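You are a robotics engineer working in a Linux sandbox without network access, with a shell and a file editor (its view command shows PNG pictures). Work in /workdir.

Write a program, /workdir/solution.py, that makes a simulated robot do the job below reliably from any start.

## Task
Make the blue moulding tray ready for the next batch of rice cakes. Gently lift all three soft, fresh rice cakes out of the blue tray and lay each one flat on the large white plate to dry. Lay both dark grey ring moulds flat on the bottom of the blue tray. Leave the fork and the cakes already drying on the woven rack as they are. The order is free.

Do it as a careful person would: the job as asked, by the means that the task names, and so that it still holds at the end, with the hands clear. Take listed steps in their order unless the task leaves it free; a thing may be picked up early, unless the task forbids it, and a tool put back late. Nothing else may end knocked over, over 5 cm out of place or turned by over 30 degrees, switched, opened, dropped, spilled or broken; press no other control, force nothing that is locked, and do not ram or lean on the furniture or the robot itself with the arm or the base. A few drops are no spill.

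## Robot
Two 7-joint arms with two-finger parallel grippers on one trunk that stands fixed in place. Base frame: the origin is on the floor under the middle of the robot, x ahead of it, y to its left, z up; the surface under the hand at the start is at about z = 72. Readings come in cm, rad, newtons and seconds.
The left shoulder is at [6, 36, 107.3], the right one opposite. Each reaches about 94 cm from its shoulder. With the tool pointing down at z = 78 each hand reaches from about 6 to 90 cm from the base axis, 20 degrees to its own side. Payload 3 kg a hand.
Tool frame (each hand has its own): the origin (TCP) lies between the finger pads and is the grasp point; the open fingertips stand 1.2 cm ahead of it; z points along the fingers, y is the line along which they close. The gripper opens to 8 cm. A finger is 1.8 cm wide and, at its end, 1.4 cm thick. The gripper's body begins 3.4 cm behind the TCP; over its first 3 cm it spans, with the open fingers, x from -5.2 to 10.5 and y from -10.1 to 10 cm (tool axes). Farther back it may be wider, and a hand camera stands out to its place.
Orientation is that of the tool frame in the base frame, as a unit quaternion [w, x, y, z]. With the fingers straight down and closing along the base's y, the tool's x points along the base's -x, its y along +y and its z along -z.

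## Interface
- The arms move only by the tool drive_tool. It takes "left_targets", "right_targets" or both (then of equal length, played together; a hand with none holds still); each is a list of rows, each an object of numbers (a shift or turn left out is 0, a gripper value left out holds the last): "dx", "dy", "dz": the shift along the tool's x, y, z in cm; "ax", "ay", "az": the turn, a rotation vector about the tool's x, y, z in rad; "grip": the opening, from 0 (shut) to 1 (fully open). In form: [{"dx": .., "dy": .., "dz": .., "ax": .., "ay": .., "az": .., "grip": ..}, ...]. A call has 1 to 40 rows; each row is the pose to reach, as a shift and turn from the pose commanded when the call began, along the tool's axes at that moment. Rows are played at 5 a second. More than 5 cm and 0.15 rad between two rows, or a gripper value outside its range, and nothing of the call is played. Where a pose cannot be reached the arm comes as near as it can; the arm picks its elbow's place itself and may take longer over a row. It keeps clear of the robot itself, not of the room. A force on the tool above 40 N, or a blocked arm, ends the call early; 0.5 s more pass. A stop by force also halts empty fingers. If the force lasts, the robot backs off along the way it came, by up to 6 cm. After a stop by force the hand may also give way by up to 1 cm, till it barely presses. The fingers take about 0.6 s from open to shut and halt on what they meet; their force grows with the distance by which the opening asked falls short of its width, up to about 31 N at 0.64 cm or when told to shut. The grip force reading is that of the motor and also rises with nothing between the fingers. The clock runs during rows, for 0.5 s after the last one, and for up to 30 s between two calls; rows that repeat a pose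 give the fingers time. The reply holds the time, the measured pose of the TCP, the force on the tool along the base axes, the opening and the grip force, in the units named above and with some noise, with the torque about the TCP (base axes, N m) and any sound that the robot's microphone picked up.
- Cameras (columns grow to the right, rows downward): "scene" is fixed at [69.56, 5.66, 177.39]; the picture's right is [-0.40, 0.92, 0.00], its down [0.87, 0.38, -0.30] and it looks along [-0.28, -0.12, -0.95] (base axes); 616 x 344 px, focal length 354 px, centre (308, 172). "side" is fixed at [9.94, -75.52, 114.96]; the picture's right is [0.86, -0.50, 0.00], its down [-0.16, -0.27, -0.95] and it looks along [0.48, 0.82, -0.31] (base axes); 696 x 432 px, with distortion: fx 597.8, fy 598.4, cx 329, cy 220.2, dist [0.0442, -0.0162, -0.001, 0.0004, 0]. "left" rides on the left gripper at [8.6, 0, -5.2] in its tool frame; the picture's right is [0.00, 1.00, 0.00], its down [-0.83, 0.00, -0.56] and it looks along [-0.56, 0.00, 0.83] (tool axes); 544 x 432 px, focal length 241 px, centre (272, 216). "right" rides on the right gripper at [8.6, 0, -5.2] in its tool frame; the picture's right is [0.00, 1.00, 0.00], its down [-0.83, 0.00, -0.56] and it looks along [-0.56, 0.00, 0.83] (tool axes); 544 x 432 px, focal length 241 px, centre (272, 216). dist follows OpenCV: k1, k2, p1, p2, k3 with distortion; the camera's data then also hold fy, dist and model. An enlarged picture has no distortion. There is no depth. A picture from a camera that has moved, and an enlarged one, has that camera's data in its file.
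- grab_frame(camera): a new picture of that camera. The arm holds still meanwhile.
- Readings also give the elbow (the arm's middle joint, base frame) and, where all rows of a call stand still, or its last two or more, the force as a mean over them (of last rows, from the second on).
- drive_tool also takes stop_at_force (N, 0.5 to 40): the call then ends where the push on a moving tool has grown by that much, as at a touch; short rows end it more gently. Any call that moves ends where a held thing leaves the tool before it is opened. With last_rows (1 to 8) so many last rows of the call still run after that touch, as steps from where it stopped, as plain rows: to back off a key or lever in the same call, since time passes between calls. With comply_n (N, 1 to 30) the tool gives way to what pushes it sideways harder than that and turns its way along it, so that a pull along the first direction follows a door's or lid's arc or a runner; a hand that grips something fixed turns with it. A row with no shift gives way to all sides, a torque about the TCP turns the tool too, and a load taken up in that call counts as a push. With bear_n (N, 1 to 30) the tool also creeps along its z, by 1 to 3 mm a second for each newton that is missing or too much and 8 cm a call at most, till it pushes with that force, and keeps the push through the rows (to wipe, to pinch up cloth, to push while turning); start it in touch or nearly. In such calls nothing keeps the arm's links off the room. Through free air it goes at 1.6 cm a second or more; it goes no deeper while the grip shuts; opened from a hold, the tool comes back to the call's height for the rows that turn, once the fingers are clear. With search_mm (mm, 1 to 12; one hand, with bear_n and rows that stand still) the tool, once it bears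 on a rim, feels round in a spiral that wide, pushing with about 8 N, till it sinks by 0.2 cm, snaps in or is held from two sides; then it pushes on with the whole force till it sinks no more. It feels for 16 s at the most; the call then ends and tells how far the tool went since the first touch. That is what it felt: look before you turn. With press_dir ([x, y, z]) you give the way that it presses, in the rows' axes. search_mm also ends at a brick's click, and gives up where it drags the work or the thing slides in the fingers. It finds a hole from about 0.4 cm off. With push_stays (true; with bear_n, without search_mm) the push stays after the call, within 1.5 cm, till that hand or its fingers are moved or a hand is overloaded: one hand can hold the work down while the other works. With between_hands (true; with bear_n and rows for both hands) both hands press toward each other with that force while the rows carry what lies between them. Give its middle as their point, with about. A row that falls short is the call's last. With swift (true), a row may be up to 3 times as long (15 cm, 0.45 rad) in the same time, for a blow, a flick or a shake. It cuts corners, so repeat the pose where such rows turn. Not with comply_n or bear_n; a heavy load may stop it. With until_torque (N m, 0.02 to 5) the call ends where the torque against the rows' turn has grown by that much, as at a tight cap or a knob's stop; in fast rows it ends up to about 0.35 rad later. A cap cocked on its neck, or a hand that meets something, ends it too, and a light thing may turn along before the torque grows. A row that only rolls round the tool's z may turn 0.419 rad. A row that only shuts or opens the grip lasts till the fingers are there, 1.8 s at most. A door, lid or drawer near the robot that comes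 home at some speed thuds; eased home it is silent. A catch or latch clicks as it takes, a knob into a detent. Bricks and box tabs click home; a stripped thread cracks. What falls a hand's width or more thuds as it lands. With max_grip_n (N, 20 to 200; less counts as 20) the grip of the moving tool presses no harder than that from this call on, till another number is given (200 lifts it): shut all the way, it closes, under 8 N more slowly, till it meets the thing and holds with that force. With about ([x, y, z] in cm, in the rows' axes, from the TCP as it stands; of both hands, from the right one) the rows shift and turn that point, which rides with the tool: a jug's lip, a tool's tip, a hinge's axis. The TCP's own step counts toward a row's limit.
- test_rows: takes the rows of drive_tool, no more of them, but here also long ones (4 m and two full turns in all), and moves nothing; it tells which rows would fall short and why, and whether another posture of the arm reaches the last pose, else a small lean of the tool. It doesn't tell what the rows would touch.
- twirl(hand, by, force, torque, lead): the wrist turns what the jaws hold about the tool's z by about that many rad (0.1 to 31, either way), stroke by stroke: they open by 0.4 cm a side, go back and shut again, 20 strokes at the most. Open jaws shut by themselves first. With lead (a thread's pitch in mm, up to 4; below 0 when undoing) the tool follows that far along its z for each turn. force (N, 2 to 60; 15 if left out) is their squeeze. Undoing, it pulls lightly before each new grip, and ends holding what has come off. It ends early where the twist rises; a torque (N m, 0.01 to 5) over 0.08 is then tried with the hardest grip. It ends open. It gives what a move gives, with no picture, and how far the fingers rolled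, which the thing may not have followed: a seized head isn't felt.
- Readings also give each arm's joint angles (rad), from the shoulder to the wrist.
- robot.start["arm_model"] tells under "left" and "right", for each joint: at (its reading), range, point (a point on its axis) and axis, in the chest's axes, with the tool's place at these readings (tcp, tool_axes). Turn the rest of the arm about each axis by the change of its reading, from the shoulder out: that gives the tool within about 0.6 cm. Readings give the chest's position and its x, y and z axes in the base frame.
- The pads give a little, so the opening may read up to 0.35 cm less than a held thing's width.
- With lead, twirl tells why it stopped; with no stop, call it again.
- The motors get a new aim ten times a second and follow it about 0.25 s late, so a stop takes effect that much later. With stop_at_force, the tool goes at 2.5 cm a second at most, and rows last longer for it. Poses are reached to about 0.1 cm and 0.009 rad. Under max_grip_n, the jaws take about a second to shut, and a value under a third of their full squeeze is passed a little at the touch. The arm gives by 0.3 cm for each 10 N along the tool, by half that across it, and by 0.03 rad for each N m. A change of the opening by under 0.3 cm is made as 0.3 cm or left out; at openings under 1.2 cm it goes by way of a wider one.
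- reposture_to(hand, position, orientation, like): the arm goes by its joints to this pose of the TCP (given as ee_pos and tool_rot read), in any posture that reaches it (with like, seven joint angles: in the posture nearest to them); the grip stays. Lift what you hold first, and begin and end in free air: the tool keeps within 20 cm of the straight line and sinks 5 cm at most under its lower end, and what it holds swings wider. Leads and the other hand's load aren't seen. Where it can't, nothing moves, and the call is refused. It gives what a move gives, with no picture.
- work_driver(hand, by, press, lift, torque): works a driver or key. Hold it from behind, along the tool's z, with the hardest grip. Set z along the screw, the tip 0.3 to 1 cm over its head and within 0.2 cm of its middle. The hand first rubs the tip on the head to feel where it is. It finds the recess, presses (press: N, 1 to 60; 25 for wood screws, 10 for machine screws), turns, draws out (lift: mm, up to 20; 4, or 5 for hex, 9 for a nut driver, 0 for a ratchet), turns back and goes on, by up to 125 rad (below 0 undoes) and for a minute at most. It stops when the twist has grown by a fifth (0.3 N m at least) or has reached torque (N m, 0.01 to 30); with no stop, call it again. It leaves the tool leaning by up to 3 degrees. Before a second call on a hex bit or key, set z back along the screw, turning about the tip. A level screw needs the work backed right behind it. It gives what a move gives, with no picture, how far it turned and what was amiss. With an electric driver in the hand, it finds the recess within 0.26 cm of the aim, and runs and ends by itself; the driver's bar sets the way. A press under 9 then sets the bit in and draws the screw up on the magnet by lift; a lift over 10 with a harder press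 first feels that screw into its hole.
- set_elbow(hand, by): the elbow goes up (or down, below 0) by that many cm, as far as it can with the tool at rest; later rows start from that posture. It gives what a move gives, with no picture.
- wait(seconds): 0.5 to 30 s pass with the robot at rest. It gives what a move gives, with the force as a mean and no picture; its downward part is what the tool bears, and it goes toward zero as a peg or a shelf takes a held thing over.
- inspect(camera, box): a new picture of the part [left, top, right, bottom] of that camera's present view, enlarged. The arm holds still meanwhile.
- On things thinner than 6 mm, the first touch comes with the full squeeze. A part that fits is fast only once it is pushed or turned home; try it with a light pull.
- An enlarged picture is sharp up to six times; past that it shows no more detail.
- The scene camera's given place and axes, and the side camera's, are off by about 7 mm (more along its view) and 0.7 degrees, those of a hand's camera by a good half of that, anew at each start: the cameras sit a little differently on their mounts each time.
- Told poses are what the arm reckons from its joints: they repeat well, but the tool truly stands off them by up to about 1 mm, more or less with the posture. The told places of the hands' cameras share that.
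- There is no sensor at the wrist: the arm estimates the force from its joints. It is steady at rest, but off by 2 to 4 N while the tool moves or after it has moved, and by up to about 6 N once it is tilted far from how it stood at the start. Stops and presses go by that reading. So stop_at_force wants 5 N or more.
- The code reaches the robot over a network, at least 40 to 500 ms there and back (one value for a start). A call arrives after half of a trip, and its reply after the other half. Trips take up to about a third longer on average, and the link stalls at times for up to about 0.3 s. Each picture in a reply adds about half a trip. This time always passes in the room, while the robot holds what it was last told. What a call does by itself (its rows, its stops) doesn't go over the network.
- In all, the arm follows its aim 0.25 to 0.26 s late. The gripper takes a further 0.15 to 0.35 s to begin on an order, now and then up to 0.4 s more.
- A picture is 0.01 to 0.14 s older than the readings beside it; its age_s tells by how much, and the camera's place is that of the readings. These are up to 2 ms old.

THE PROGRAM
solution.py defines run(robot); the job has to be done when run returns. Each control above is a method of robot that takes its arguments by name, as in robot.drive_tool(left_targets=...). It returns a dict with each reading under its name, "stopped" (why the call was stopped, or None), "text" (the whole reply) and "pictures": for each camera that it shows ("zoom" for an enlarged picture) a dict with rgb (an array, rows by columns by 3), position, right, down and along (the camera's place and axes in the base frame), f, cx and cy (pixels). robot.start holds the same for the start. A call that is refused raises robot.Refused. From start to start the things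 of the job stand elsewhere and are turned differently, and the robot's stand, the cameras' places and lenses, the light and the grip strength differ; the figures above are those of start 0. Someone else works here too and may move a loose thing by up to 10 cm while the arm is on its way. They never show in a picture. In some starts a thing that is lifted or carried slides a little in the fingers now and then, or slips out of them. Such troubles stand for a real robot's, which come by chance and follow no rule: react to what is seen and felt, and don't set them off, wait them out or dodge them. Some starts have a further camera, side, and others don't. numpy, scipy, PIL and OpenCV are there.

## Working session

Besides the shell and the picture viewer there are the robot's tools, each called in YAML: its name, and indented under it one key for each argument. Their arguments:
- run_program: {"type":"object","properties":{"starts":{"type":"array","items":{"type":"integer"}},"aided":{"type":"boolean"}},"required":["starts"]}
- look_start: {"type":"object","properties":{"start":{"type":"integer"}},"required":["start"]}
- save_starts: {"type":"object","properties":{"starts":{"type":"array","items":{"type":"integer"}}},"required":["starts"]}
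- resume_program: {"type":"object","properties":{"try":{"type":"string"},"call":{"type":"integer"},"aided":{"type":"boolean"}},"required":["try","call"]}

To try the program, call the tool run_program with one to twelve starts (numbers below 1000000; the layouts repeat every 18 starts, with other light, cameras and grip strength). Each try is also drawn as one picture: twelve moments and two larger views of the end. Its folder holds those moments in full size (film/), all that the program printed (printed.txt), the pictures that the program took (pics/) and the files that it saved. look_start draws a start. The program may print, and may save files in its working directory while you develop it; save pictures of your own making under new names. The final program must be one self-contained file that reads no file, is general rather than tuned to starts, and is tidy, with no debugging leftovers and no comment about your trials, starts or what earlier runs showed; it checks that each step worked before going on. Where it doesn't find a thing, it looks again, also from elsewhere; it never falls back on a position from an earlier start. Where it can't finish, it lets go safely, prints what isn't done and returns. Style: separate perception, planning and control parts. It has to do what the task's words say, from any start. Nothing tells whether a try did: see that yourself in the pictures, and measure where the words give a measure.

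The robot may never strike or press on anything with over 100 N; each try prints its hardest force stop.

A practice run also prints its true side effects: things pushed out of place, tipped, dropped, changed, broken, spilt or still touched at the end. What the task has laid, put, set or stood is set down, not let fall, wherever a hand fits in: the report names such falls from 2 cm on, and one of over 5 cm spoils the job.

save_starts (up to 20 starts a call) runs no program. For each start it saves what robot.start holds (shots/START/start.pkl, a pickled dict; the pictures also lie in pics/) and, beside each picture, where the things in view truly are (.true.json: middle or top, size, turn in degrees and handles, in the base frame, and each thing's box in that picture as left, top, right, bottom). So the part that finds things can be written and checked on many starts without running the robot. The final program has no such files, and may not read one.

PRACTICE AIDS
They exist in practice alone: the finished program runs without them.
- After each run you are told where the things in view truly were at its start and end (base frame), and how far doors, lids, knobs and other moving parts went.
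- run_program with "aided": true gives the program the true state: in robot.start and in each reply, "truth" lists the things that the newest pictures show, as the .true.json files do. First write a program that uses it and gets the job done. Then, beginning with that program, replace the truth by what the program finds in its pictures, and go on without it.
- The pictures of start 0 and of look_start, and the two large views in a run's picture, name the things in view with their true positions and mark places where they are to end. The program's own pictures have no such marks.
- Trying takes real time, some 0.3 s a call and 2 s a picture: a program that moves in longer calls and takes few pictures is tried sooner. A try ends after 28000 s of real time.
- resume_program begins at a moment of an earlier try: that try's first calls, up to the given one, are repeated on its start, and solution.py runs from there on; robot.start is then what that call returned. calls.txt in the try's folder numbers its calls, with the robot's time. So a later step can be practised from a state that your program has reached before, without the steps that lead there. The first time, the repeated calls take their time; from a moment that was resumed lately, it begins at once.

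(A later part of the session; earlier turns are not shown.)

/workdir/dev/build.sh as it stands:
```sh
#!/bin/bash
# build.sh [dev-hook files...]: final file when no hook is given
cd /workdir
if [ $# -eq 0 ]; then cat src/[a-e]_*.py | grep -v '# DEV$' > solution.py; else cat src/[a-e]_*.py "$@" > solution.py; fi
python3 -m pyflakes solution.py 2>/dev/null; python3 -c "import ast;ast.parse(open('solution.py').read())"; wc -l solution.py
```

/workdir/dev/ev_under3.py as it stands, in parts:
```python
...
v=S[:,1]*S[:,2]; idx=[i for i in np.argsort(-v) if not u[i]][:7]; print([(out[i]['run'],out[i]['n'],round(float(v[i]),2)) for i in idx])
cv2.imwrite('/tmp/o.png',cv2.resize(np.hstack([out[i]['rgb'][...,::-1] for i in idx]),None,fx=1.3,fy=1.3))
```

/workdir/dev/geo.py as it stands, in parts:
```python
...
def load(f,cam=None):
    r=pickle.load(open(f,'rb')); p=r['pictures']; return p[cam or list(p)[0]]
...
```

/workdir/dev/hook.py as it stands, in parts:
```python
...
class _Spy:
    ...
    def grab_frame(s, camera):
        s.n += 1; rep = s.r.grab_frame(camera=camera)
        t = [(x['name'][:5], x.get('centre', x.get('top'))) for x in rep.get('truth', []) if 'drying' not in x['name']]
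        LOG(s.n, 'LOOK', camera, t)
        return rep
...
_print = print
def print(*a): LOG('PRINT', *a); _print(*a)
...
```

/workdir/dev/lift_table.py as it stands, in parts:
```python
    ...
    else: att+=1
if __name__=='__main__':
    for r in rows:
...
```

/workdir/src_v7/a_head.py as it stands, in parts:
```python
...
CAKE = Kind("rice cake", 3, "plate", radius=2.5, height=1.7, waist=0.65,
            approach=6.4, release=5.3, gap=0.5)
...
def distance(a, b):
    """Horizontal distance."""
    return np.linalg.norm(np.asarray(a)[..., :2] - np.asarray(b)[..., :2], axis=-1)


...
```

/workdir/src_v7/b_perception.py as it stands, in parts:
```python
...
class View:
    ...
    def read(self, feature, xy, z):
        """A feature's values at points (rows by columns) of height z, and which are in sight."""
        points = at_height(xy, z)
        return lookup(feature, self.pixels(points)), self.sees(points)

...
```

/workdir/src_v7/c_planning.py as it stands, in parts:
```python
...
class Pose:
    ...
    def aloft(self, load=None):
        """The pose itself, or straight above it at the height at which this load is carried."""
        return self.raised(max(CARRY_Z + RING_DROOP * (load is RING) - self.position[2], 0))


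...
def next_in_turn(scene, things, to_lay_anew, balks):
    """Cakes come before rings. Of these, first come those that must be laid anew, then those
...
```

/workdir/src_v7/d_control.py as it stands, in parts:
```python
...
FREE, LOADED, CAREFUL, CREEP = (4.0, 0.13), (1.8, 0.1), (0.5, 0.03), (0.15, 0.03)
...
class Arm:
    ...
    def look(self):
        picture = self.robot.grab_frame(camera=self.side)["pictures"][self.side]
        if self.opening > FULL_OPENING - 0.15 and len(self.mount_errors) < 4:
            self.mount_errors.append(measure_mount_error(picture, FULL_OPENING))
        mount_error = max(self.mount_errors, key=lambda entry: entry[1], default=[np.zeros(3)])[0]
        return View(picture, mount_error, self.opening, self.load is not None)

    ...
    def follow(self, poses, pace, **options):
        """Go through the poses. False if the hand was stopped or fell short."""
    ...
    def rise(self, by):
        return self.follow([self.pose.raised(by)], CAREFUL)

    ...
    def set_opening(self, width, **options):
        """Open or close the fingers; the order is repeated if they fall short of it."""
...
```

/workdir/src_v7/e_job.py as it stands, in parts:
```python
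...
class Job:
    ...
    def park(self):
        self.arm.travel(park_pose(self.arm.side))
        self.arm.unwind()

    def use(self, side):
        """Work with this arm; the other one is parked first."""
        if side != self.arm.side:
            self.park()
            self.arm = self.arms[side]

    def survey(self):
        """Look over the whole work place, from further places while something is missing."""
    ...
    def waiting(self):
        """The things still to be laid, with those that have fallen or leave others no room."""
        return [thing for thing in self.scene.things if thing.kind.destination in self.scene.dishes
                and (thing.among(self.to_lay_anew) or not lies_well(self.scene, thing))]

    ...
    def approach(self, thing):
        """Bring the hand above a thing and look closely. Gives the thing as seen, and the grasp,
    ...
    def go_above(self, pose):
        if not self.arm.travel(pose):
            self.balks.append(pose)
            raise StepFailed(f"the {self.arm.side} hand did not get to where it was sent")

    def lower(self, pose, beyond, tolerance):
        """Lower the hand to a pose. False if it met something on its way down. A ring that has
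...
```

```bash
cd /workdir && cat > /tmp/q3.py <<'E'
exec(open('/workdir/dev/lift_table.py').read().split("if __name__")[0])
sel=[r for r in rows if r[4]!='ok' and r[5][0]<60]
ims=[]
for r in sel:
    fs=sorted(glob.glob(f'/workdir/runs/{r[0]}/pics/*.png')); i=[os.path.basename(f)[:3] for f in fs].index(r[1])
    t=[]
    for f in fs[i:i+2]:
        im=cv2.imread(f)[200:400,172:372].copy(); t.append(im)
    cv2.putText(t[0],f'{r[0][-3:]}:{r[1]} a{r[3]} {r[4]}',(2,14),0,0.5,(0,255,255),1); ims.append(np.hstack(t))
while len(ims)%4: ims.append(ims[0]*0)
cv2.imwrite('/tmp/o.png',np.vstack([np.hstack(ims[i:i+4]) for i in range(0,len(ims),4)]))
E
python3 /tmp/q3.py; ls shots | tr '\n' ' '; python3 - <<'E'
import json,glob
for f in sorted(glob.glob('/workdir/shots/*/pics/*scene.true.json'))[:4]:
    t=json.load(open(f)); t=t if isinstance(t,list) else t.get('things',t)
    for x in t:
        if 'fresh' in str(x): print(f[-40:],x)
E
```

```text
0 1 10 11 12 13 14 15 16 17 2 3 4 5 6 7 8 9 workdir/shots/0/pics/000_scene.true.json {'name': 'fresh rice cake', 'centre': [33.3, -3.2, 73.0], 'corners': [[35.0, -1.2, 72.6], [31.8, -1.0, 72.9], [31.1, -4.2, 72.6], [34.8, -5.2, 72.9]], 'top_z': 74.0, 'box': [317, 151, 334, 168]}
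workdir/shots/0/pics/000_scene.true.json {'name': 'fresh rice cake', 'centre': [39.4, -5.2, 73.0], 'corners': [[41.7, -6.5, 72.8], [40.1, -2.9, 72.4], [36.9, -4.9, 72.7], [38.2, -7.3, 72.8]], 'top_z': 74.1, 'box': [303, 165, 321, 183]}
workdir/shots/0/pics/000_scene.true.json {'name': 'fresh rice cake', 'centre': [38.7, 5.1, 73.0], 'corners': [[41.2, 5.0, 72.7], [37.7, 7.6, 73.2], [36.1, 5.0, 72.8], [38.5, 2.6, 73.3]], 'top_z': 74.1, 'box': [335, 175, 354, 193]}
workdir/shots/1/pics/000_scene.true.json {'name': 'fresh rice cake', 'centre': [33.3, -13.2, 73.0], 'corners': [[35.0, -11.2, 72.6], [31.8, -11.0, 72.9], [31.1, -14.2, 72.6], [34.8, -15.2, 72.9]], 'top_z': 74.0, 'box': [285, 138, 300, 153]}
workdir/shots/1/pics/000_scene.true.json {'name': 'fresh rice cake', 'centre': [39.4, -15.2, 73.0], 'corners': [[41.7, -16.5, 72.8], [40.1, -12.9, 72.4], [36.9, -14.9, 72.7], [38.2, -17.3, 72.8]], 'top_z': 74.1, 'box': [278, 153, 294, 169]}
workdir/shots/1/pics/000_scene.true.json {'name': 'fresh rice cake', 'centre': [38.7, -4.9, 73.0], 'corners': [[41.2, -5.0, 72.7], [37.7, -2.4, 73.2], [36.1, -5.0, 72.8], [38.5, -7.4, 73.3]], 'top_z': 74.1, 'box': [307, 152, 323, 168]}
orkdir/shots/10/pics/000_scene.true.json {'name': 'fresh rice cake', 'centre': [38.3, -8.2, 73.0], 'corners': [[40.0, -6.2, 72.6], [36.8, -6.0, 72.9], [36.1, -9.2, 72.6], [39.8, -10.2, 72.9]], 'top_z': 74.0, 'box': [256, 216, 281, 240]}
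orkdir/shots/10/pics/000_scene.true.json {'name': 'fresh rice cake', 'centre': [44.4, -10.2, 73.0], 'corners': [[46.7, -11.5, 72.8], [45.1, -7.9, 72.4], [41.9, -10.0, 72.7], [43.2, -12.4, 72.8]], 'top_z': 74.1, 'box': [284, 224, 302, 249]}
orkdir/shots/10/pics/000_scene.true.json {'name': 'fresh rice cake', 'centre': [43.7, 0.1, 73.0], 'corners': [[46.2, 0.0, 72.7], [42.7, 2.5, 73.2], [41.1, 0.0, 72.8], [43.5, -2.4, 73.3]], 'top_z': 74.1, 'box': [278, 179, 303, 203]}
orkdir/shots/11/pics/000_scene.true.json {'name': 'fresh rice cake', 'centre': [34.8, -2.6, 73.0], 'corners': [[36.7, -0.9, 72.6], [33.7, -0.2, 72.9], [32.3, -3.1, 72.6], [35.9, -4.8, 72.9]], 'top_z': 74.0, 'box': [331, 194, 347, 211]}
orkdir/shots/11/pics/000_scene.true.json {'name': 'fresh rice cake', 'centre': [40.4, -5.6, 73.0], 'corners': [[42.4, -7.3, 72.8], [41.5, -3.5, 72.4], [38.0, -4.9, 72.7], [38.8, -7.5, 72.8]], 'top_z': 74.1, 'box': [338, 176, 356, 193]}
orkdir/shots/11/pics/000_scene.true.json {'name': 'fresh rice cake', 'centre': [41.5, 4.7, 73.0], 'corners': [[44.0, 4.1, 72.7], [41.0, 7.2, 73.2], [38.9, 5.0, 72.8], [40.9, 2.2, 73.3]], 'top_z': 74.1, 'box': [307, 175, 324, 193]}
```

View /tmp/o.png

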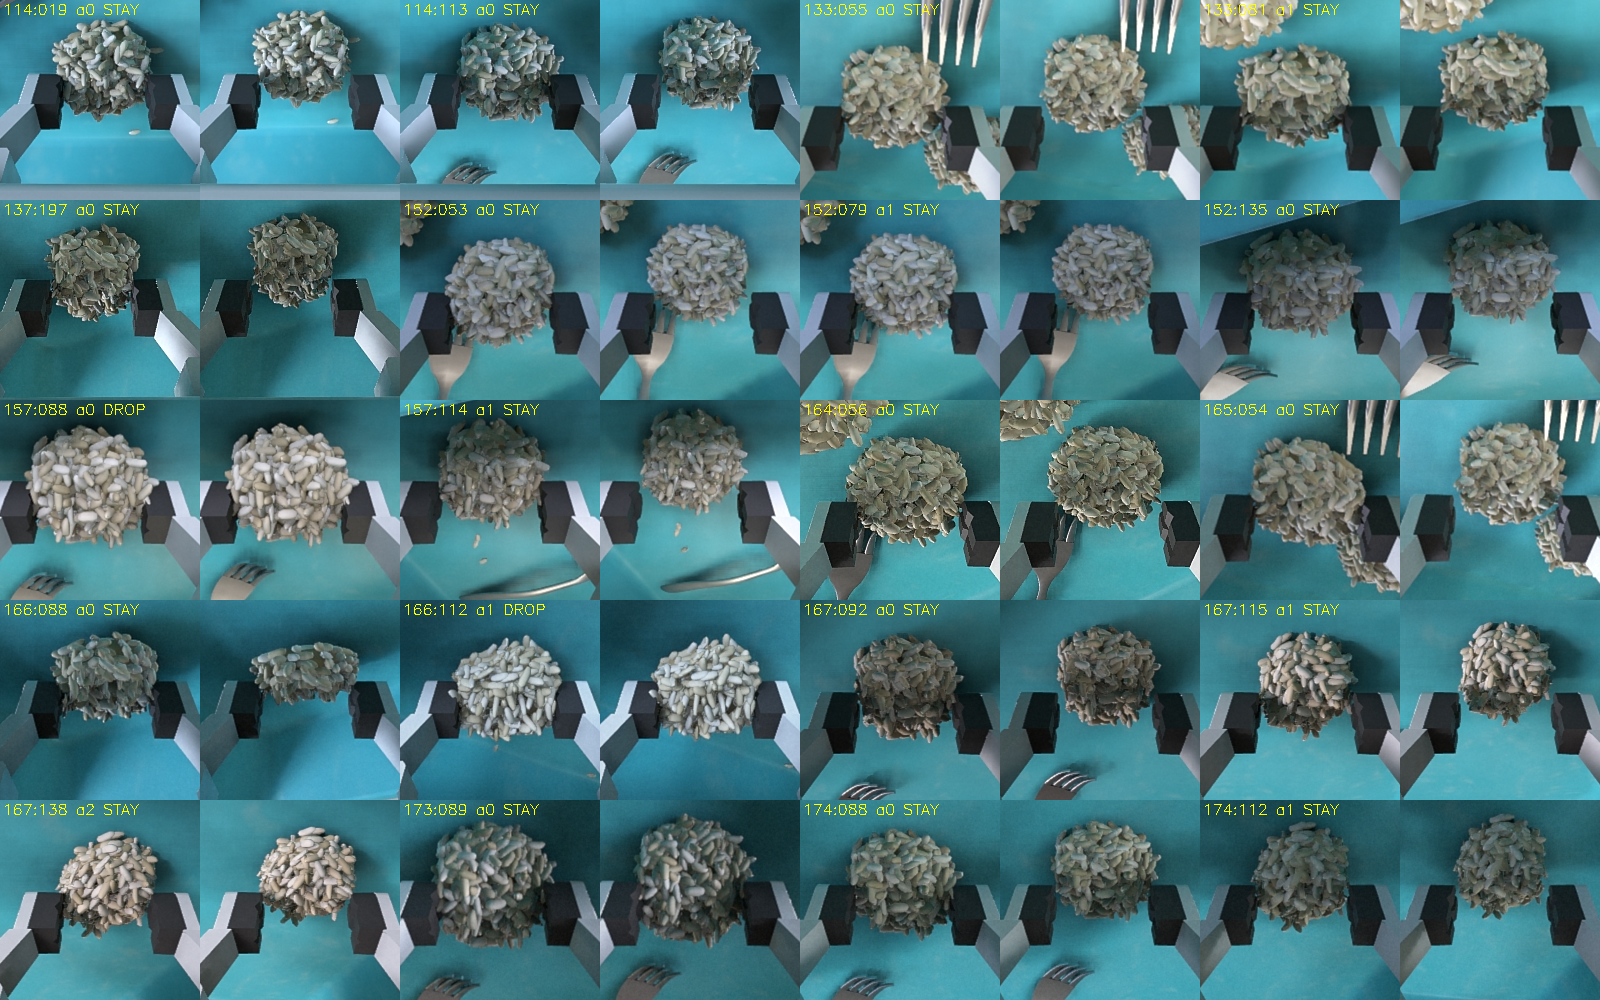

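```bash
cd /workdir && cat dev/exp_body.py | head -50; grep -B12 -A1 "did not come up" runs/031_start8[12]/log.txt runs/032_start98/log.txt 2>/dev/null | cut -c1-190 | grep -v LOOK | head -60
```

```text
_run0 = _run
def _run(robot):
    l = Arm(robot, 'left'); a = Arm(robot, 'right'); l.travel(park_pose('left'))
    P = lambda x, y, z, h=0.: Pose(np.array([x, y, z], float), np.array([h, 0., 0.]))
    a.travel(P(66, -29, 81)); a.look(); a.set_opening(0)
    a.follow([P(66, -29, 72.4)], CAREFUL, stop_at_force=8)
    a.follow([P(66, -22, 72.4)], CREEP, stop_at_force=5)
    edge = a.pose.position[1] + 1.4
    print('edge', edge)
    a.follow([P(66, -29, 72.4), P(66, -29, 81)], LOADED)
    a.travel(P(66, edge + .3, 81)); a.follow([P(66, edge + .3, 74.5)], LOADED); a.follow([P(66, edge + .3, 72)], CREEP, stop_at_force=5)
    top = a.pose.position[2] - 1.2; print('top', top)
    for name, h, ds in (('+y', 0., (5, 7, 8.5, 9.2, 9.7, 10.2)), ('-x', np.pi / 2, (1.6, 2.1, 2.6, 3.2, 4, 5)), ('+x', -np.pi / 2, (2, 3.5, 5, 7, 9, 10, 10.6))):
        for d in ds:
            y = edge - d
            if d == ds[0]: a.travel(P(66, y, 81, h))
            a.follow([P(66, y, max(a.pose.position[2] + 1, top - 2.6), h), P(66, y, top - 2.6, h)], CAREFUL, stop_at_force=8)
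            a.follow([P(66, y, top - 6.4, h)], CREEP, stop_at_force=5)
            print(name, d, round(a.pose.position[2] - top, 2), a.readings['right_contact_force'])
    a.travel(park_pose('right'))
runs/031_start81/log.txt-   plan_grasp (Pose(position=array([39.6 , -5.47, 73.65]), angles=array([-0.6,  0.1,  0. ])), np.float64(2.7965533191983423)) cpu 0.0
runs/031_start81/log.txt-45 t 99.3 r 1  [39.76, -5.27, 80.75] [-0.6  0.1 -0. ] F [-1.1, -0.7, -0.1] w 6.4 0.0 J [ 0.25  0.33  0.42  2.51 -0.65  0.38  1.86]  
runs/031_start81/log.txt-46 t 100.7 r 4  [39.62, -5.46, 80.77] [-0.6  0.1  0. ] F [-0.5, 0.4, 0.1] w 6.4 0.1 J [ 0.25  0.32  0.42  2.52 -0.65  0.37  1.87]  
runs/031_start81/log.txt-47 t 104.3 r 15 {'stop_at_force': 10} [39.59, -5.48, 74.83] [-0.61  0.1  -0.  ] F [-0.2, -1.2, 1.6] w 6.4 0.1 J [ 0.61  0.47  0.06  2.47 -0.62  0.21  1.88]  
runs/031_start81/log.txt-48 t 107.5 r 16 {'stop_at_force': 5} [39.62, -5.43, 73.52] [-0.6  0.1  0. ] F [-0.3, 0.0, 1.4] w 6.4 0.0 J [ 0.77  0.51 -0.07  2.47 -0.46  0.15  1.76] stopped in row
runs/031_start81/log.txt-49 t 108.9 r 1  [39.63, -5.43, 73.53] [-0.6   0.11 -0.  ] F [-0.3, 0.1, 1.5] w 4.4 0.0 J [ 0.77  0.51 -0.07  2.47 -0.46  0.15  1.76]  
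runs/031_start81/log.txt-50 t 110.1 r 1  [39.63, -5.43, 73.53] [-0.6  0.1  0. ] F [-0.2, 0.1, 1.5] w 3.9 0.1 J [ 0.77  0.51 -0.07  2.47 -0.46  0.15  1.76]  
runs/031_start81/log.txt-51 t 111.9 r 6  [39.6, -5.45, 74.67] [-0.6   0.11 -0.  ] F [-0.9, -0.8, 0.3] w 3.9 0.0 J [ 0.76  0.47 -0.06  2.48 -0.45  0.17  1.75]  
runs/031_start81/log.txt-53 t 113.6 r 5  [39.61, -5.46, 75.38] [-0.6   0.11 -0.  ] F [-1.5, -2.0, 0.6] w 3.9 0.2 J [ 0.75  0.45 -0.05  2.49 -0.44  0.19  1.74]  
runs/031_start81/log.txt-grain 0.24
runs/031_start81/log.txt:PRINT 1 the rice cake did not come up with the hand
runs/031_start81/log.txt-55 t 114.9 r 1  [39.61, -5.45, 75.38] [-0.6   0.11 -0.  ] F [-1.4, -2.0, 0.7] w 5.3 0.1 J [ 0.75  0.45 -0.05  2.49 -0.44  0.19  1.74]  
--
runs/031_start82/log.txt-   plan_grasp (Pose(position=array([ 44.66, -10.59,  73.65]), angles=array([-0.6,  0.1,  0. ])), np.float64(2.7965533191983423)) cpu 0.1
runs/031_start82/log.txt-45 t 104.6 r 1  [44.44, -10.37, 80.81] [-0.6  0.1  0. ] F [0.2, 0.2, -1.8] w 6.4 0.0 J [ 0.27  0.31  0.27  2.51 -0.55  0.34  1.65]  
runs/031_start82/log.txt-46 t 106.1 r 4  [44.59, -10.53, 80.82] [-0.6  0.1  0. ] F [0.5, 1.3, -1.8] w 6.4 0.1 J [ 0.27  0.31  0.27  2.51 -0.55  0.33  1.63]  
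runs/031_start82/log.txt-47 t 109.8 r 15 {'stop_at_force': 10} [44.73, -10.59, 74.8] [-0.6  0.1  0. ] F [0.1, -0.6, -0.4] w 6.4 0.1 J [ 0.38  0.49  0.11  2.44 -0.7   0.21  1.77]  
runs/031_start82/log.txt-48 t 113.2 r 16 {'stop_at_force': 5} [44.67, -10.59, 73.61] [-0.6  0.1  0. ] F [-0.3, 0.2, -0.9] w 6.4 0.1 J [ 0.41  0.53  0.08  2.42 -0.72  0.19  1.8 ] stopped in r
runs/031_start82/log.txt-49 t 114.3 r 1  [44.67, -10.59, 73.61] [-0.6  0.1  0. ] F [0.1, 0.3, -1.4] w 4.29 0.1 J [ 0.41  0.53  0.08  2.42 -0.72  0.19  1.8 ]  
runs/031_start82/log.txt-50 t 115.6 r 1  [44.67, -10.58, 73.61] [-0.6  0.1  0. ] F [0.1, 0.4, -1.4] w 3.9 0.1 J [ 0.41  0.53  0.08  2.42 -0.72  0.19  1.8 ]  
runs/031_start82/log.txt-51 t 117.5 r 6  [44.75, -10.58, 74.81] [-0.6  0.1  0. ] F [-0.4, -0.9, -1.2] w 3.9 0.1 J [ 0.39  0.49  0.11  2.44 -0.7   0.22  1.77]  
runs/031_start82/log.txt-53 t 119.5 r 5  [44.72, -10.6, 75.48] [-0.6  0.1  0. ] F [-0.8, -0.6, -2.6] w 3.9 0.1 J [ 0.37  0.47  0.13  2.45 -0.68  0.23  1.75]  
runs/031_start82/log.txt-grain 0.27
runs/031_start82/log.txt:PRINT 1 the rice cake did not come up with the hand
runs/031_start82/log.txt-55 t 121.2 r 1  [44.71, -10.59, 75.47] [-0.6  0.1  0. ] F [-0.7, -0.5, -2.5] w 5.3 0.1 J [ 0.37  0.47  0.13  2.45 -0.68  0.23  1.75]  
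--
runs/032_start98/log.txt-39 t 83.2 r 1  [34.21, -11.3, 73.71] [ 0.6 -0.  -0. ] F [-0.7, 0.8, 0.6] w 4.26 0.4 J [ 0.67  0.42 -0.    2.71 -0.24  0.01  0.3 ]  
runs/032_start98/log.txt-40 t 89.0 r 1  [34.22, -11.29, 73.71] [ 0.6 -0.  -0. ] F [-0.6, 0.4, 0.8] w 4.09 0.7 J [ 0.67  0.42 -0.    2.71 -0.24  0.01  0.3 ]  
runs/032_start98/log.txt-41 t 91.0 r 6  [34.2, -11.34, 74.9] [ 0.6  -0.   -0.01] F [-0.7, -1.6, -0.5] w 4.09 0.9 J [ 0.65  0.37  0.02  2.73 -0.23  0.04  0.3 ]  
runs/032_start98/log.txt-43 t 93.9 r 5  [34.22, -11.26, 75.6] [ 0.6 -0.  -0. ] F [-0.2, -1.1, -1.0] w 4.06 0.0 J [ 0.64  0.35  0.03  2.74 -0.23  0.06  0.29]  
runs/032_start98/log.txt-grain 0.67
runs/032_start98/log.txt-NCC 0.36 [-8 -9]
runs/032_start98/log.txt-45 t 95.7 r 1  [34.22, -11.26, 75.6] [ 0.6 -0.  -0. ] F [-0.1, -1.1, -1.0] w 5.24 0.0 J [ 0.64  0.35  0.03  2.74 -0.23  0.06  0.29]  
runs/032_start98/log.txt-46 t 98.3 r 9  [34.21, -11.34, 78.11] [ 0.6 -0.  -0. ] F [0.8, 0.5, 0.7] w 5.24 0.0 J [ 0.58  0.25  0.09  2.77 -0.2   0.13  0.27]  
runs/032_start98/log.txt-47 t 100.1 r 5  [34.15, -11.3, 80.8] [ 0.6  0.  -0. ] F [-0.5, -0.5, -1.1] w 5.24 0.2 J [ 0.53  0.15  0.16  2.79 -0.13  0.21  0.21]  
runs/032_start98/log.txt-48 t 101.5 r 1  [34.15, -11.3, 80.8] [ 0.6 -0.  -0. ] F [-0.4, -0.5, -1.1] w 7.95 0.1 J [ 0.53  0.15  0.15  2.79 -0.13  0.21  0.21]  
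runs/032_start98/log.txt:PRINT Looking again: the rice cake did not come up with the hand.
runs/032_start98/log.txt-49 t 104.5 r 11  [41.42, -5.03, 104.12] [-0.   -0.35 -0.  ] F [-0.3, -0.1, 0.8] w 7.95 0.0 J [ 0.47 -0.04  0.17  2.15  0.22  1.31  0.55]  
```

```bash
cd /workdir && cat > dev/exp_crush.py <<'E'

def _run(robot):
    job = Job(robot); job.use('right'); arm = job.arm; r = robot.r
    def cake_truth(xy):
        rep = r.grab_frame(camera='right')
        c = min((t for t in rep['truth'] if t['name'] == 'fresh rice cake'), key=lambda t: distance(t['centre'], xy))
        return {k: v for k, v in c.items() if k not in ('name', 'box')}
    job.survey()
    xy = job.scene.dishes['plate'].xy
    w = {72: 3.2, 75: 2.4, 65: 1.2}[min((72, 75, 65), key=lambda x: abs(x - xy[0]))]
    things = [t for t in job.waiting() if t.kind is CAKE and t.support == 'tray']
    thing = next_in_turn(job.scene, things, [], [])
    thing, pose = job.approach(thing)
    arm.set_opening(CAKE.approach); job.go_above(pose); job.lower(pose, 0.7, 0.6)
    _print('before', cake_truth(pose.position))
    for x in np.arange(4.8, w - 0.01, -0.4):
        arm.set_opening(x)
        rs = [r.wait(seconds=0.5) for _ in range(2)]
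        _print(round(x, 1), 'read', rs[-1]['right_width'], 'force', [x['right_finger_force'] for x in rs], rs[-1]['text'][-60:].replace('\n', '|') if 'sound' in rs[-1]['text'] else '')
    _print('held', cake_truth(pose.position))
    arm.set_opening(6.4); r.wait(seconds=2)
    _print('after', cake_truth(pose.position))
    arm.rise(3); arm.follow([arm.pose.aloft()], LOADED); arm.set_opening(8); arm.look(); job.park()
E
dev/build.sh dev/hook.py dev/exp_crush.py
```

```text
1390 solution.py
```

run_program:
  starts: [160,163,162]
  aided: true

```text
start 160: the program ran to its end; ended at 59 s after 36 calls; force stops 0; side effects: none; picture: runs/051_start160/film.png
truly, at the start (base frame, cm): fresh rice cake middle [33.3, -13.2, 73.0]; dinner plate middle [72.9, -12.1, 73.4], turned 94.0 degrees; fresh rice cake middle [39.4, -15.2, 73.0]; fresh rice cake middle [38.7, -4.9, 73.0]; ring mould middle [53.4, -4.4, 72.6], turned 0.0 degrees; blue tray top [33.8, -7.9, 72.3], turned -89.0 degrees; ring mould middle [69.4, 9.8, 72.6], turned -97.0 degrees; drying rice cake middle [55.7, 18.1, 72.7], turned 67.0 degrees; drying rice cake middle [62.0, 18.6, 72.7], turned 154.0 degrees; drying rice cake middle [55.6, 24.0, 72.7], turned -154.0 degrees; drying rice cake middle [62.1, 24.2, 72.7], turned -110.0 degrees; drying rice cake middle [67.4, 18.7, 72.8], turned -113.0 degrees; drying rice cake middle [49.4, 19.3, 72.7], turned -82.0 degrees; drying rice cake middle [67.3, 23.9, 72.8], turned -97.0 degrees; drying rice cake middle [49.2, 25.1, 72.7], turned 144.0 degrees; drying rice cake middle [62.0, 29.7, 72.7], turned -11.0 degrees
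truly, at the end (base frame, cm): fresh rice cake middle [33.3, -13.2, 73.0]; dinner plate middle [72.9, -12.1, 73.4], turned 94.0 degrees; fresh rice cake middle [39.4, -15.2, 73.0]; fresh rice cake middle [38.7, -4.9, 73.0]; ring mould middle [53.4, -4.4, 72.6], turned 0.0 degrees; blue tray top [33.9, -7.9, 72.3], turned -89.0 degrees; ring mould middle [69.4, 9.8, 72.6], turned -97.0 degrees; drying rice cake middle [61.7, 48.3, 72.8], turned 67.0 degrees; drying rice cake middle [57.3, 42.5, 72.7], turned -69.0 degrees; drying rice cake middle [62.9, 42.7, 72.7], turned -148.0 degrees; drying rice cake middle [55.4, 48.3, 72.7], turned 142.0 degrees; drying rice cake middle [67.1, 48.1, 72.7], turned 179.0 degrees; drying rice cake middle [68.1, 42.0, 72.8], turned -69.0 degrees; drying rice cake middle [62.4, 36.8, 72.7], turned -29.0 degrees; drying rice cake middle [56.4, 36.4, 72.7], turned 97.0 degrees; drying rice cake middle [50.8, 42.8, 72.7], turned -121.0 degrees
before {'centre': [38.7, -4.9, 73.0], 'corners': [[41.2, -5.0, 72.7], [37.7, -2.4, 73.2], [36.1, -5.0, 72.8], [38.5, -7.4, 73.3]], 'top_z': 74.1}
4.8 read 4.8 force [0.2, 0.0] 
4.4 read 4.23 force [0.5, 0.2] 
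4.0 read 3.93 force [0.4, 0.7] 
3.6 read 3.45 force [0.6, 0.3] 
3.2 read 3.06 force [0.3, 0.2] 
held {'centre': [38.7, -4.9, 73.0], 'corners': [[40.4, -6.4, 73.3], [40.8, -3.9, 72.8], [36.1, -4.0, 72.9], [36.6, -6.4, 73.3]], 'top_z': 74.2}
after {'centre': [38.7, -4.9, 73.0], 'corners': [[40.4, -6.4, 73.3], [40.8, -3.9, 72.8], [36.1, -4.0, 72.9], [36.6, -6.5, 73.3]], 'top_z': 74.1}

start 163: the program ran to its end; ended at 83 s after 42 calls; force stops 0; side effects: none; picture: runs/051_start163/film.png
truly, at the start (base frame, cm): fresh rice cake middle [33.3, -13.2, 73.0]; dinner plate middle [75.1, -11.8, 73.5], turned 4.0 degrees; fresh rice cake middle [39.4, -15.2, 73.0]; fresh rice cake middle [38.7, -4.9, 73.0]; ring mould middle [53.8, -2.3, 72.6], turned 61.0 degrees; blue tray top [33.8, -8.0, 72.3], turned -89.0 degrees; ring mould middle [74.9, 10.2, 72.8], turned -97.0 degrees; drying rice cake middle [55.7, 18.1, 72.7], turned 67.0 degrees; drying rice cake middle [62.0, 18.6, 72.7], turned 154.0 degrees; drying rice cake middle [55.6, 24.0, 72.7], turned -154.0 degrees; drying rice cake middle [62.1, 24.2, 72.7], turned -110.0 degrees; drying rice cake middle [49.4, 19.3, 72.7], turned -82.0 degrees; drying rice cake middle [67.4, 18.7, 72.8], turned -113.0 degrees; drying rice cake middle [67.3, 23.9, 72.8], turned -97.0 degrees; drying rice cake middle [49.2, 25.1, 72.7], turned 144.0 degrees; drying rice cake middle [62.0, 29.6, 72.7], turned -11.0 degrees
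truly, at the end (base frame, cm): fresh rice cake middle [33.3, -13.2, 73.0]; dinner plate middle [75.1, -11.8, 73.5], turned 4.0 degrees; fresh rice cake middle [39.4, -15.2, 73.0]; fresh rice cake middle [38.7, -5.0, 73.0]; ring mould middle [53.8, -2.3, 72.6], turned 61.0 degrees; blue tray top [33.8, -7.9, 72.3], turned -89.0 degrees; ring mould middle [74.9, 10.2, 72.8], turned -97.0 degrees; drying rice cake middle [61.7, 48.3, 72.8], turned 67.0 degrees; drying rice cake middle [57.3, 42.5, 72.7], turned -69.0 degrees; drying rice cake middle [62.9, 42.7, 72.7], turned -148.0 degrees; drying rice cake middle [55.4, 48.3, 72.7], turned 142.0 degrees; drying rice cake middle [67.1, 48.1, 72.7], turned 179.0 degrees; drying rice cake middle [68.1, 42.0, 72.8], turned -69.0 degrees; drying rice cake middle [62.4, 36.7, 72.7], turned -29.0 degrees; drying rice cake middle [55.8, 53.7, 72.8], turned 58.0 degrees; drying rice cake middle [56.4, 36.4, 72.7], turned 97.0 degrees
before {'centre': [38.7, -4.9, 73.0], 'corners': [[41.2, -5.0, 72.7], [37.7, -2.4, 73.2], [36.1, -5.0, 72.8], [38.5, -7.4, 73.3]], 'top_z': 74.1}
4.8 read 4.8 force [0.2, 0.2] 
4.4 read 4.42 force [0.0, 0.0] 
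4.0 read 4.04 force [0.0, 0.0] 
3.6 read 3.64 force [0.2, 0.3] 
3.2 read 3.19 force [0.1, 0.4] 
2.8 read 2.84 force [0.8, 0.5] 
2.4 read 2.4 force [0.3, 0.3] 
held {'centre': [38.7, -5.0, 73.0], 'corners': [[40.8, -5.8, 72.9], [40.8, -3.9, 72.8], [36.1, -4.1, 72.9], [36.7, -6.4, 73.3]], 'top_z': 74.1}
after {'centre': [38.7, -5.0, 73.0], 'corners': [[40.3, -6.3, 73.2], [40.7, -3.9, 72.8], [36.1, -4.1, 72.9], [36.7, -6.5, 73.3]], 'top_z': 74.1}

start 162: the program ran to its end; ended at 72 s after 51 calls; force stops 0; side effects: none; picture: runs/051_start162/film.png
truly, at the start (base frame, cm): fresh rice cake middle [33.3, -3.2, 73.0]; dinner plate middle [65.2, -6.1, 73.2], turned -171.0 degrees; fresh rice cake middle [39.4, -5.2, 73.0]; fresh rice cake middle [38.7, 5.1, 73.0]; ring mould middle [57.8, 18.1, 72.6], turned 65.0 degrees; blue tray top [33.8, 2.1, 72.3], turned -89.0 degrees; ring mould middle [69.0, 18.6, 72.6], turned -34.0 degrees; drying rice cake middle [49.4, 29.3, 72.7], turned -82.0 degrees; drying rice cake middle [43.5, 30.5, 72.8], turned 43.0 degrees; drying rice cake middle [49.2, 35.1, 72.7], turned 144.0 degrees; drying rice cake middle [44.0, 36.1, 72.7], turned -156.0 degrees; drying rice cake middle [37.6, 29.7, 72.7], turned 112.0 degrees; drying rice cake middle [55.7, 28.1, 72.7], turned 67.0 degrees; drying rice cake middle [55.6, 34.0, 72.7], turned -154.0 degrees; drying rice cake middle [38.6, 36.0, 72.7], turned -108.0 degrees; drying rice cake middle [49.0, 41.0, 72.7], turned -48.0 degrees
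truly, at the end (base frame, cm): fresh rice cake middle [33.4, -3.2, 73.0]; dinner plate middle [65.2, -6.1, 73.2], turned -171.0 degrees; fresh rice cake middle [39.4, -5.2, 73.0]; fresh rice cake middle [38.7, 5.1, 73.0]; ring mould middle [57.8, 18.1, 72.6], turned 65.0 degrees; blue tray top [33.9, 2.1, 72.3], turned -89.0 degrees; ring mould middle [69.0, 18.6, 72.6], turned -34.0 degrees; drying rice cake middle [62.4, 46.8, 72.7], turned -29.0 degrees; drying rice cake middle [56.4, 46.4, 72.7], turned 97.0 degrees; drying rice cake middle [62.0, 39.7, 72.7], turned -11.0 degrees; drying rice cake middle [55.3, 40.2, 72.7], turned -164.0 degrees; drying rice cake middle [67.8, 46.8, 72.7], turned -161.0 degrees; drying rice cake middle [57.3, 52.5, 72.7], turned -69.0 degrees; drying rice cake middle [62.9, 52.7, 72.7], turned -148.0 degrees; drying rice cake middle [67.3, 39.2, 72.8], turned 6.0 degrees; drying rice cake middle [50.0, 46.6, 72.8], turned 173.0 degrees
before {'centre': [38.7, 5.2, 73.0], 'corners': [[41.2, 5.1, 72.7], [37.7, 7.6, 73.2], [36.1, 5.0, 72.8], [38.6, 2.6, 73.3]], 'top_z': 74.1}
4.8 read 4.8 force [0.3, 0.0] 
4.4 read 4.32 force [0.4, 0.5] 
4.0 read 4.02 force [0.8, 0.1] 
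3.6 read 3.54 force [0.2, 1.0] 
3.2 read 3.15 force [0.5, 0.1] 
2.8 read 2.76 force [0.1, 0.5] 
2.4 read 2.4 force [0.7, 0.8] 
2.0 read 2.01 force [1.3, 0.4] 
1.6 read 1.56 force [1.5, 1.4] 
1.2 read 1.23 force [2.3, 2.7] 
held {'centre': [38.7, 5.1, 73.0], 'corners': [[41.4, 4.7, 72.4], [40.7, 6.1, 72.8], [36.1, 5.9, 72.9], [36.4, 4.1, 72.8]], 'top_z': 74.2}
after {'centre': [38.7, 5.1, 73.0], 'corners': [[41.3, 4.7, 72.4], [40.7, 6.1, 72.8], [36.2, 5.9, 72.9], [36.4, 4.1, 72.8]], 'top_z': 74.1}
```

```bash
cd /workdir && cat dev/exp_trace2.py; cat runs/0{19,20,21,22,23}*/printed.txt | grep -E "^(one|two|four|ramp|onemax)" | head -20; for d in runs/01[3-8]*; do grep -l -E "^onemax" $d/printed.txt; done; grep -hE "^(one|two|four|ramp|onemax|twostep|fourmax) \[" runs/*/printed.txt | cut -c1-170 | head -30
```

```text
def _run(robot):
    r = robot.r
    seed = int(abs(robot.start['right_ee_pos'][0] * 100 + robot.start['left_ee_pos'][1] * 1000))
    job = Job(robot); job.use('right'); arm = job.arm
    sign = [1]
    def d(rows, **k):
        sign[0] *= -1
        arm.readings = r.drive_tool(right_targets=rows, left_targets=[{'dz': sign[0] * (i + 1) / len(rows)} for i in range(len(rows))], **k); return arm.readings
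    def pic(): return r.grab_frame(camera='right')['pictures']['right']['rgb'].astype(np.float32).mean(2)
    def cake_z():
        rep = r.grab_frame(camera='right')
        return min((t for t in rep['truth'] if t['name'] == 'fresh rice cake'), key=lambda t: distance(t['centre'], arm.pose.position))['centre'][2] - arm.pose.position[2]
    for k in range(3):
        job.survey()
        things = [t for t in job.waiting() if t.kind is CAKE and t.support == 'tray']
        thing, pose = job.approach(next_in_turn(job.scene, things, [], []))
        job.go_above(pose)
        arm.set_opening(4.0); w_ref = r.wait(seconds=0.5)['right_width']; ref = pic()
        arm.set_opening(5.0); w_ref2 = r.wait(seconds=0.5)['right_width']; ref2 = pic()
        tpl = ref[335:365, 170:215]
        def shift(im):
            m = cv2.matchTemplate(im[335:365, 100:240], tpl, cv2.TM_CCOEFF_NORMED)[0]; i = int(np.clip(m.argmax(), 1, len(m) - 2))
            return i + 0.5 * (m[i - 1] - m[i + 1]) / (m[i - 1] - 2 * m[i] + m[i + 1]) - 70
        g = (w_ref2 - w_ref) / shift(ref2)
        arm.set_opening(CAKE.approach); job.lower(pose, 0.7, 0.6); z0 = cake_z()
        mode = ('one', 'two', 'ramp')[(k + seed) % 3]
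        if mode == 'two': arm.set_opening(4.5)
        t0, w0 = arm.readings['clock'], arm.opening
        rep = d([{'grip': w / 8} for w in (np.linspace(6.4, 4.0, 9)[1:] if mode == 'ramp' else [4.0])])
        out = ['%.1f:%.2f' % (rep['clock'] - t0, rep['right_width'])]
        for i in range(20):
            out.append('%.2f' % (w_ref + g * shift(pic())))
        rep = r.wait(seconds=0.5)
        arm.load = CAKE; job.scene.things.remove(thing)
        arm.rise(1.9); s1 = cake_z() - z0; w1 = arm.opening
        arm.follow([arm.pose.aloft()], LOADED); s2 = cake_z() - z0
        _print(mode, w0, *out, '| t %.1f' % (rep['clock'] - t0 - 0.5), w1, 'sag %.2f %.2f' % (s1, s2), pose.angles)
        try: job.bring_down(pose.angles)
        except StepFailed as e: _print(e)
        job.let_go()
    job.park()
one [(4.0, 4.0, 4.0, 4.0), (4.0, 4.0, 4.0, 4.0), (4.0, 4.0, 4.0, 4.0), (4.0, 4.0, 4.0, 4.0)]
two [(4.0, 4.0, 4.0, 4.0), (4.0, 4.0, 4.0, 4.0), (4.0, 4.0, 4.0, 4.0), (4.0, 4.0, 4.0, 4.0)]
four [(4.0, 4.0, 4.0, 4.0), (4.0, 4.0, 4.0, 4.0), (4.0, 4.0, 4.0, 4.0), (4.0, 4.0, 4.0, 4.0)]
ramp [(4.0, 4.0, 4.0, 4.0), (4.0, 4.0, 4.0, 4.0), (4.0, 4.0, 4.0, 4.0), (4.0, 4.0, 4.0, 4.0)]
onemax [(4.0, 4.0, 4.0, 4.0), (4.0, 4.0, 4.0, 4.0), (4.0, 4.0, 4.0, 4.0), (4.0, 4.0, 4.0, 4.0)]
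twostep [(4.0, 4.0, 4.0, 4.0), (4.0, 4.0, 4.0, 4.0), (4.0, 4.0, 4.0, 4.0), (4.0, 4.0, 4.0, 4.0)]
fourmax [(4.0, 4.0, 4.0, 4.0), (4.0, 4.0, 4.0, 4.0), (4.0, 4.0, 4.0, 4.0), (4.0, 4.0, 4.0, 4.0)]
one [(4.0, 4.0, 4.0, 4.0), (4.0, 4.0, 4.0, 4.0), (4.0, 4.0, 4.0, 4.0), (4.0, 4.0, 4.0, 4.0)]
two [(4.0, 4.0, 4.0, 4.0), (4.0, 4.0, 4.0, 4.0), (4.0, 4.0, 4.0, 4.0), (4.0, 4.0, 4.0, 4.0)]
four [(4.0, 4.0, 4.0, 4.0), (4.0, 4.0, 4.0, 4.0), (4.0, 4.0, 4.0, 4.0), (4.0, 4.0, 4.0, 4.0)]
ramp [(4.0, 4.0, 4.0, 4.0), (4.0, 4.0, 4.0, 4.0), (4.0, 4.0, 4.0, 4.0), (4.0, 4.0, 4.0, 4.0)]
onemax [(4.0, 4.0, 4.0, 4.0), (4.0, 4.0, 4.0, 4.0), (4.09, 4.09, 4.09, 4.09), (4.09, 4.09, 4.09, 4.09)]
twostep [(3.98, 3.98, 3.98, 3.98), (4.29, 3.98, 3.98, 3.98), (4.07, 4.07, 4.07, 4.07), (3.98, 3.98, 3.98, 3.98)]
fourmax [(4.07, 4.07, 4.07, 4.07), (4.07, 4.07, 4.07, 4.07), (4.07, 4.07, 4.07, 4.07), (4.07, 4.07, 4.07, 4.07)]
```

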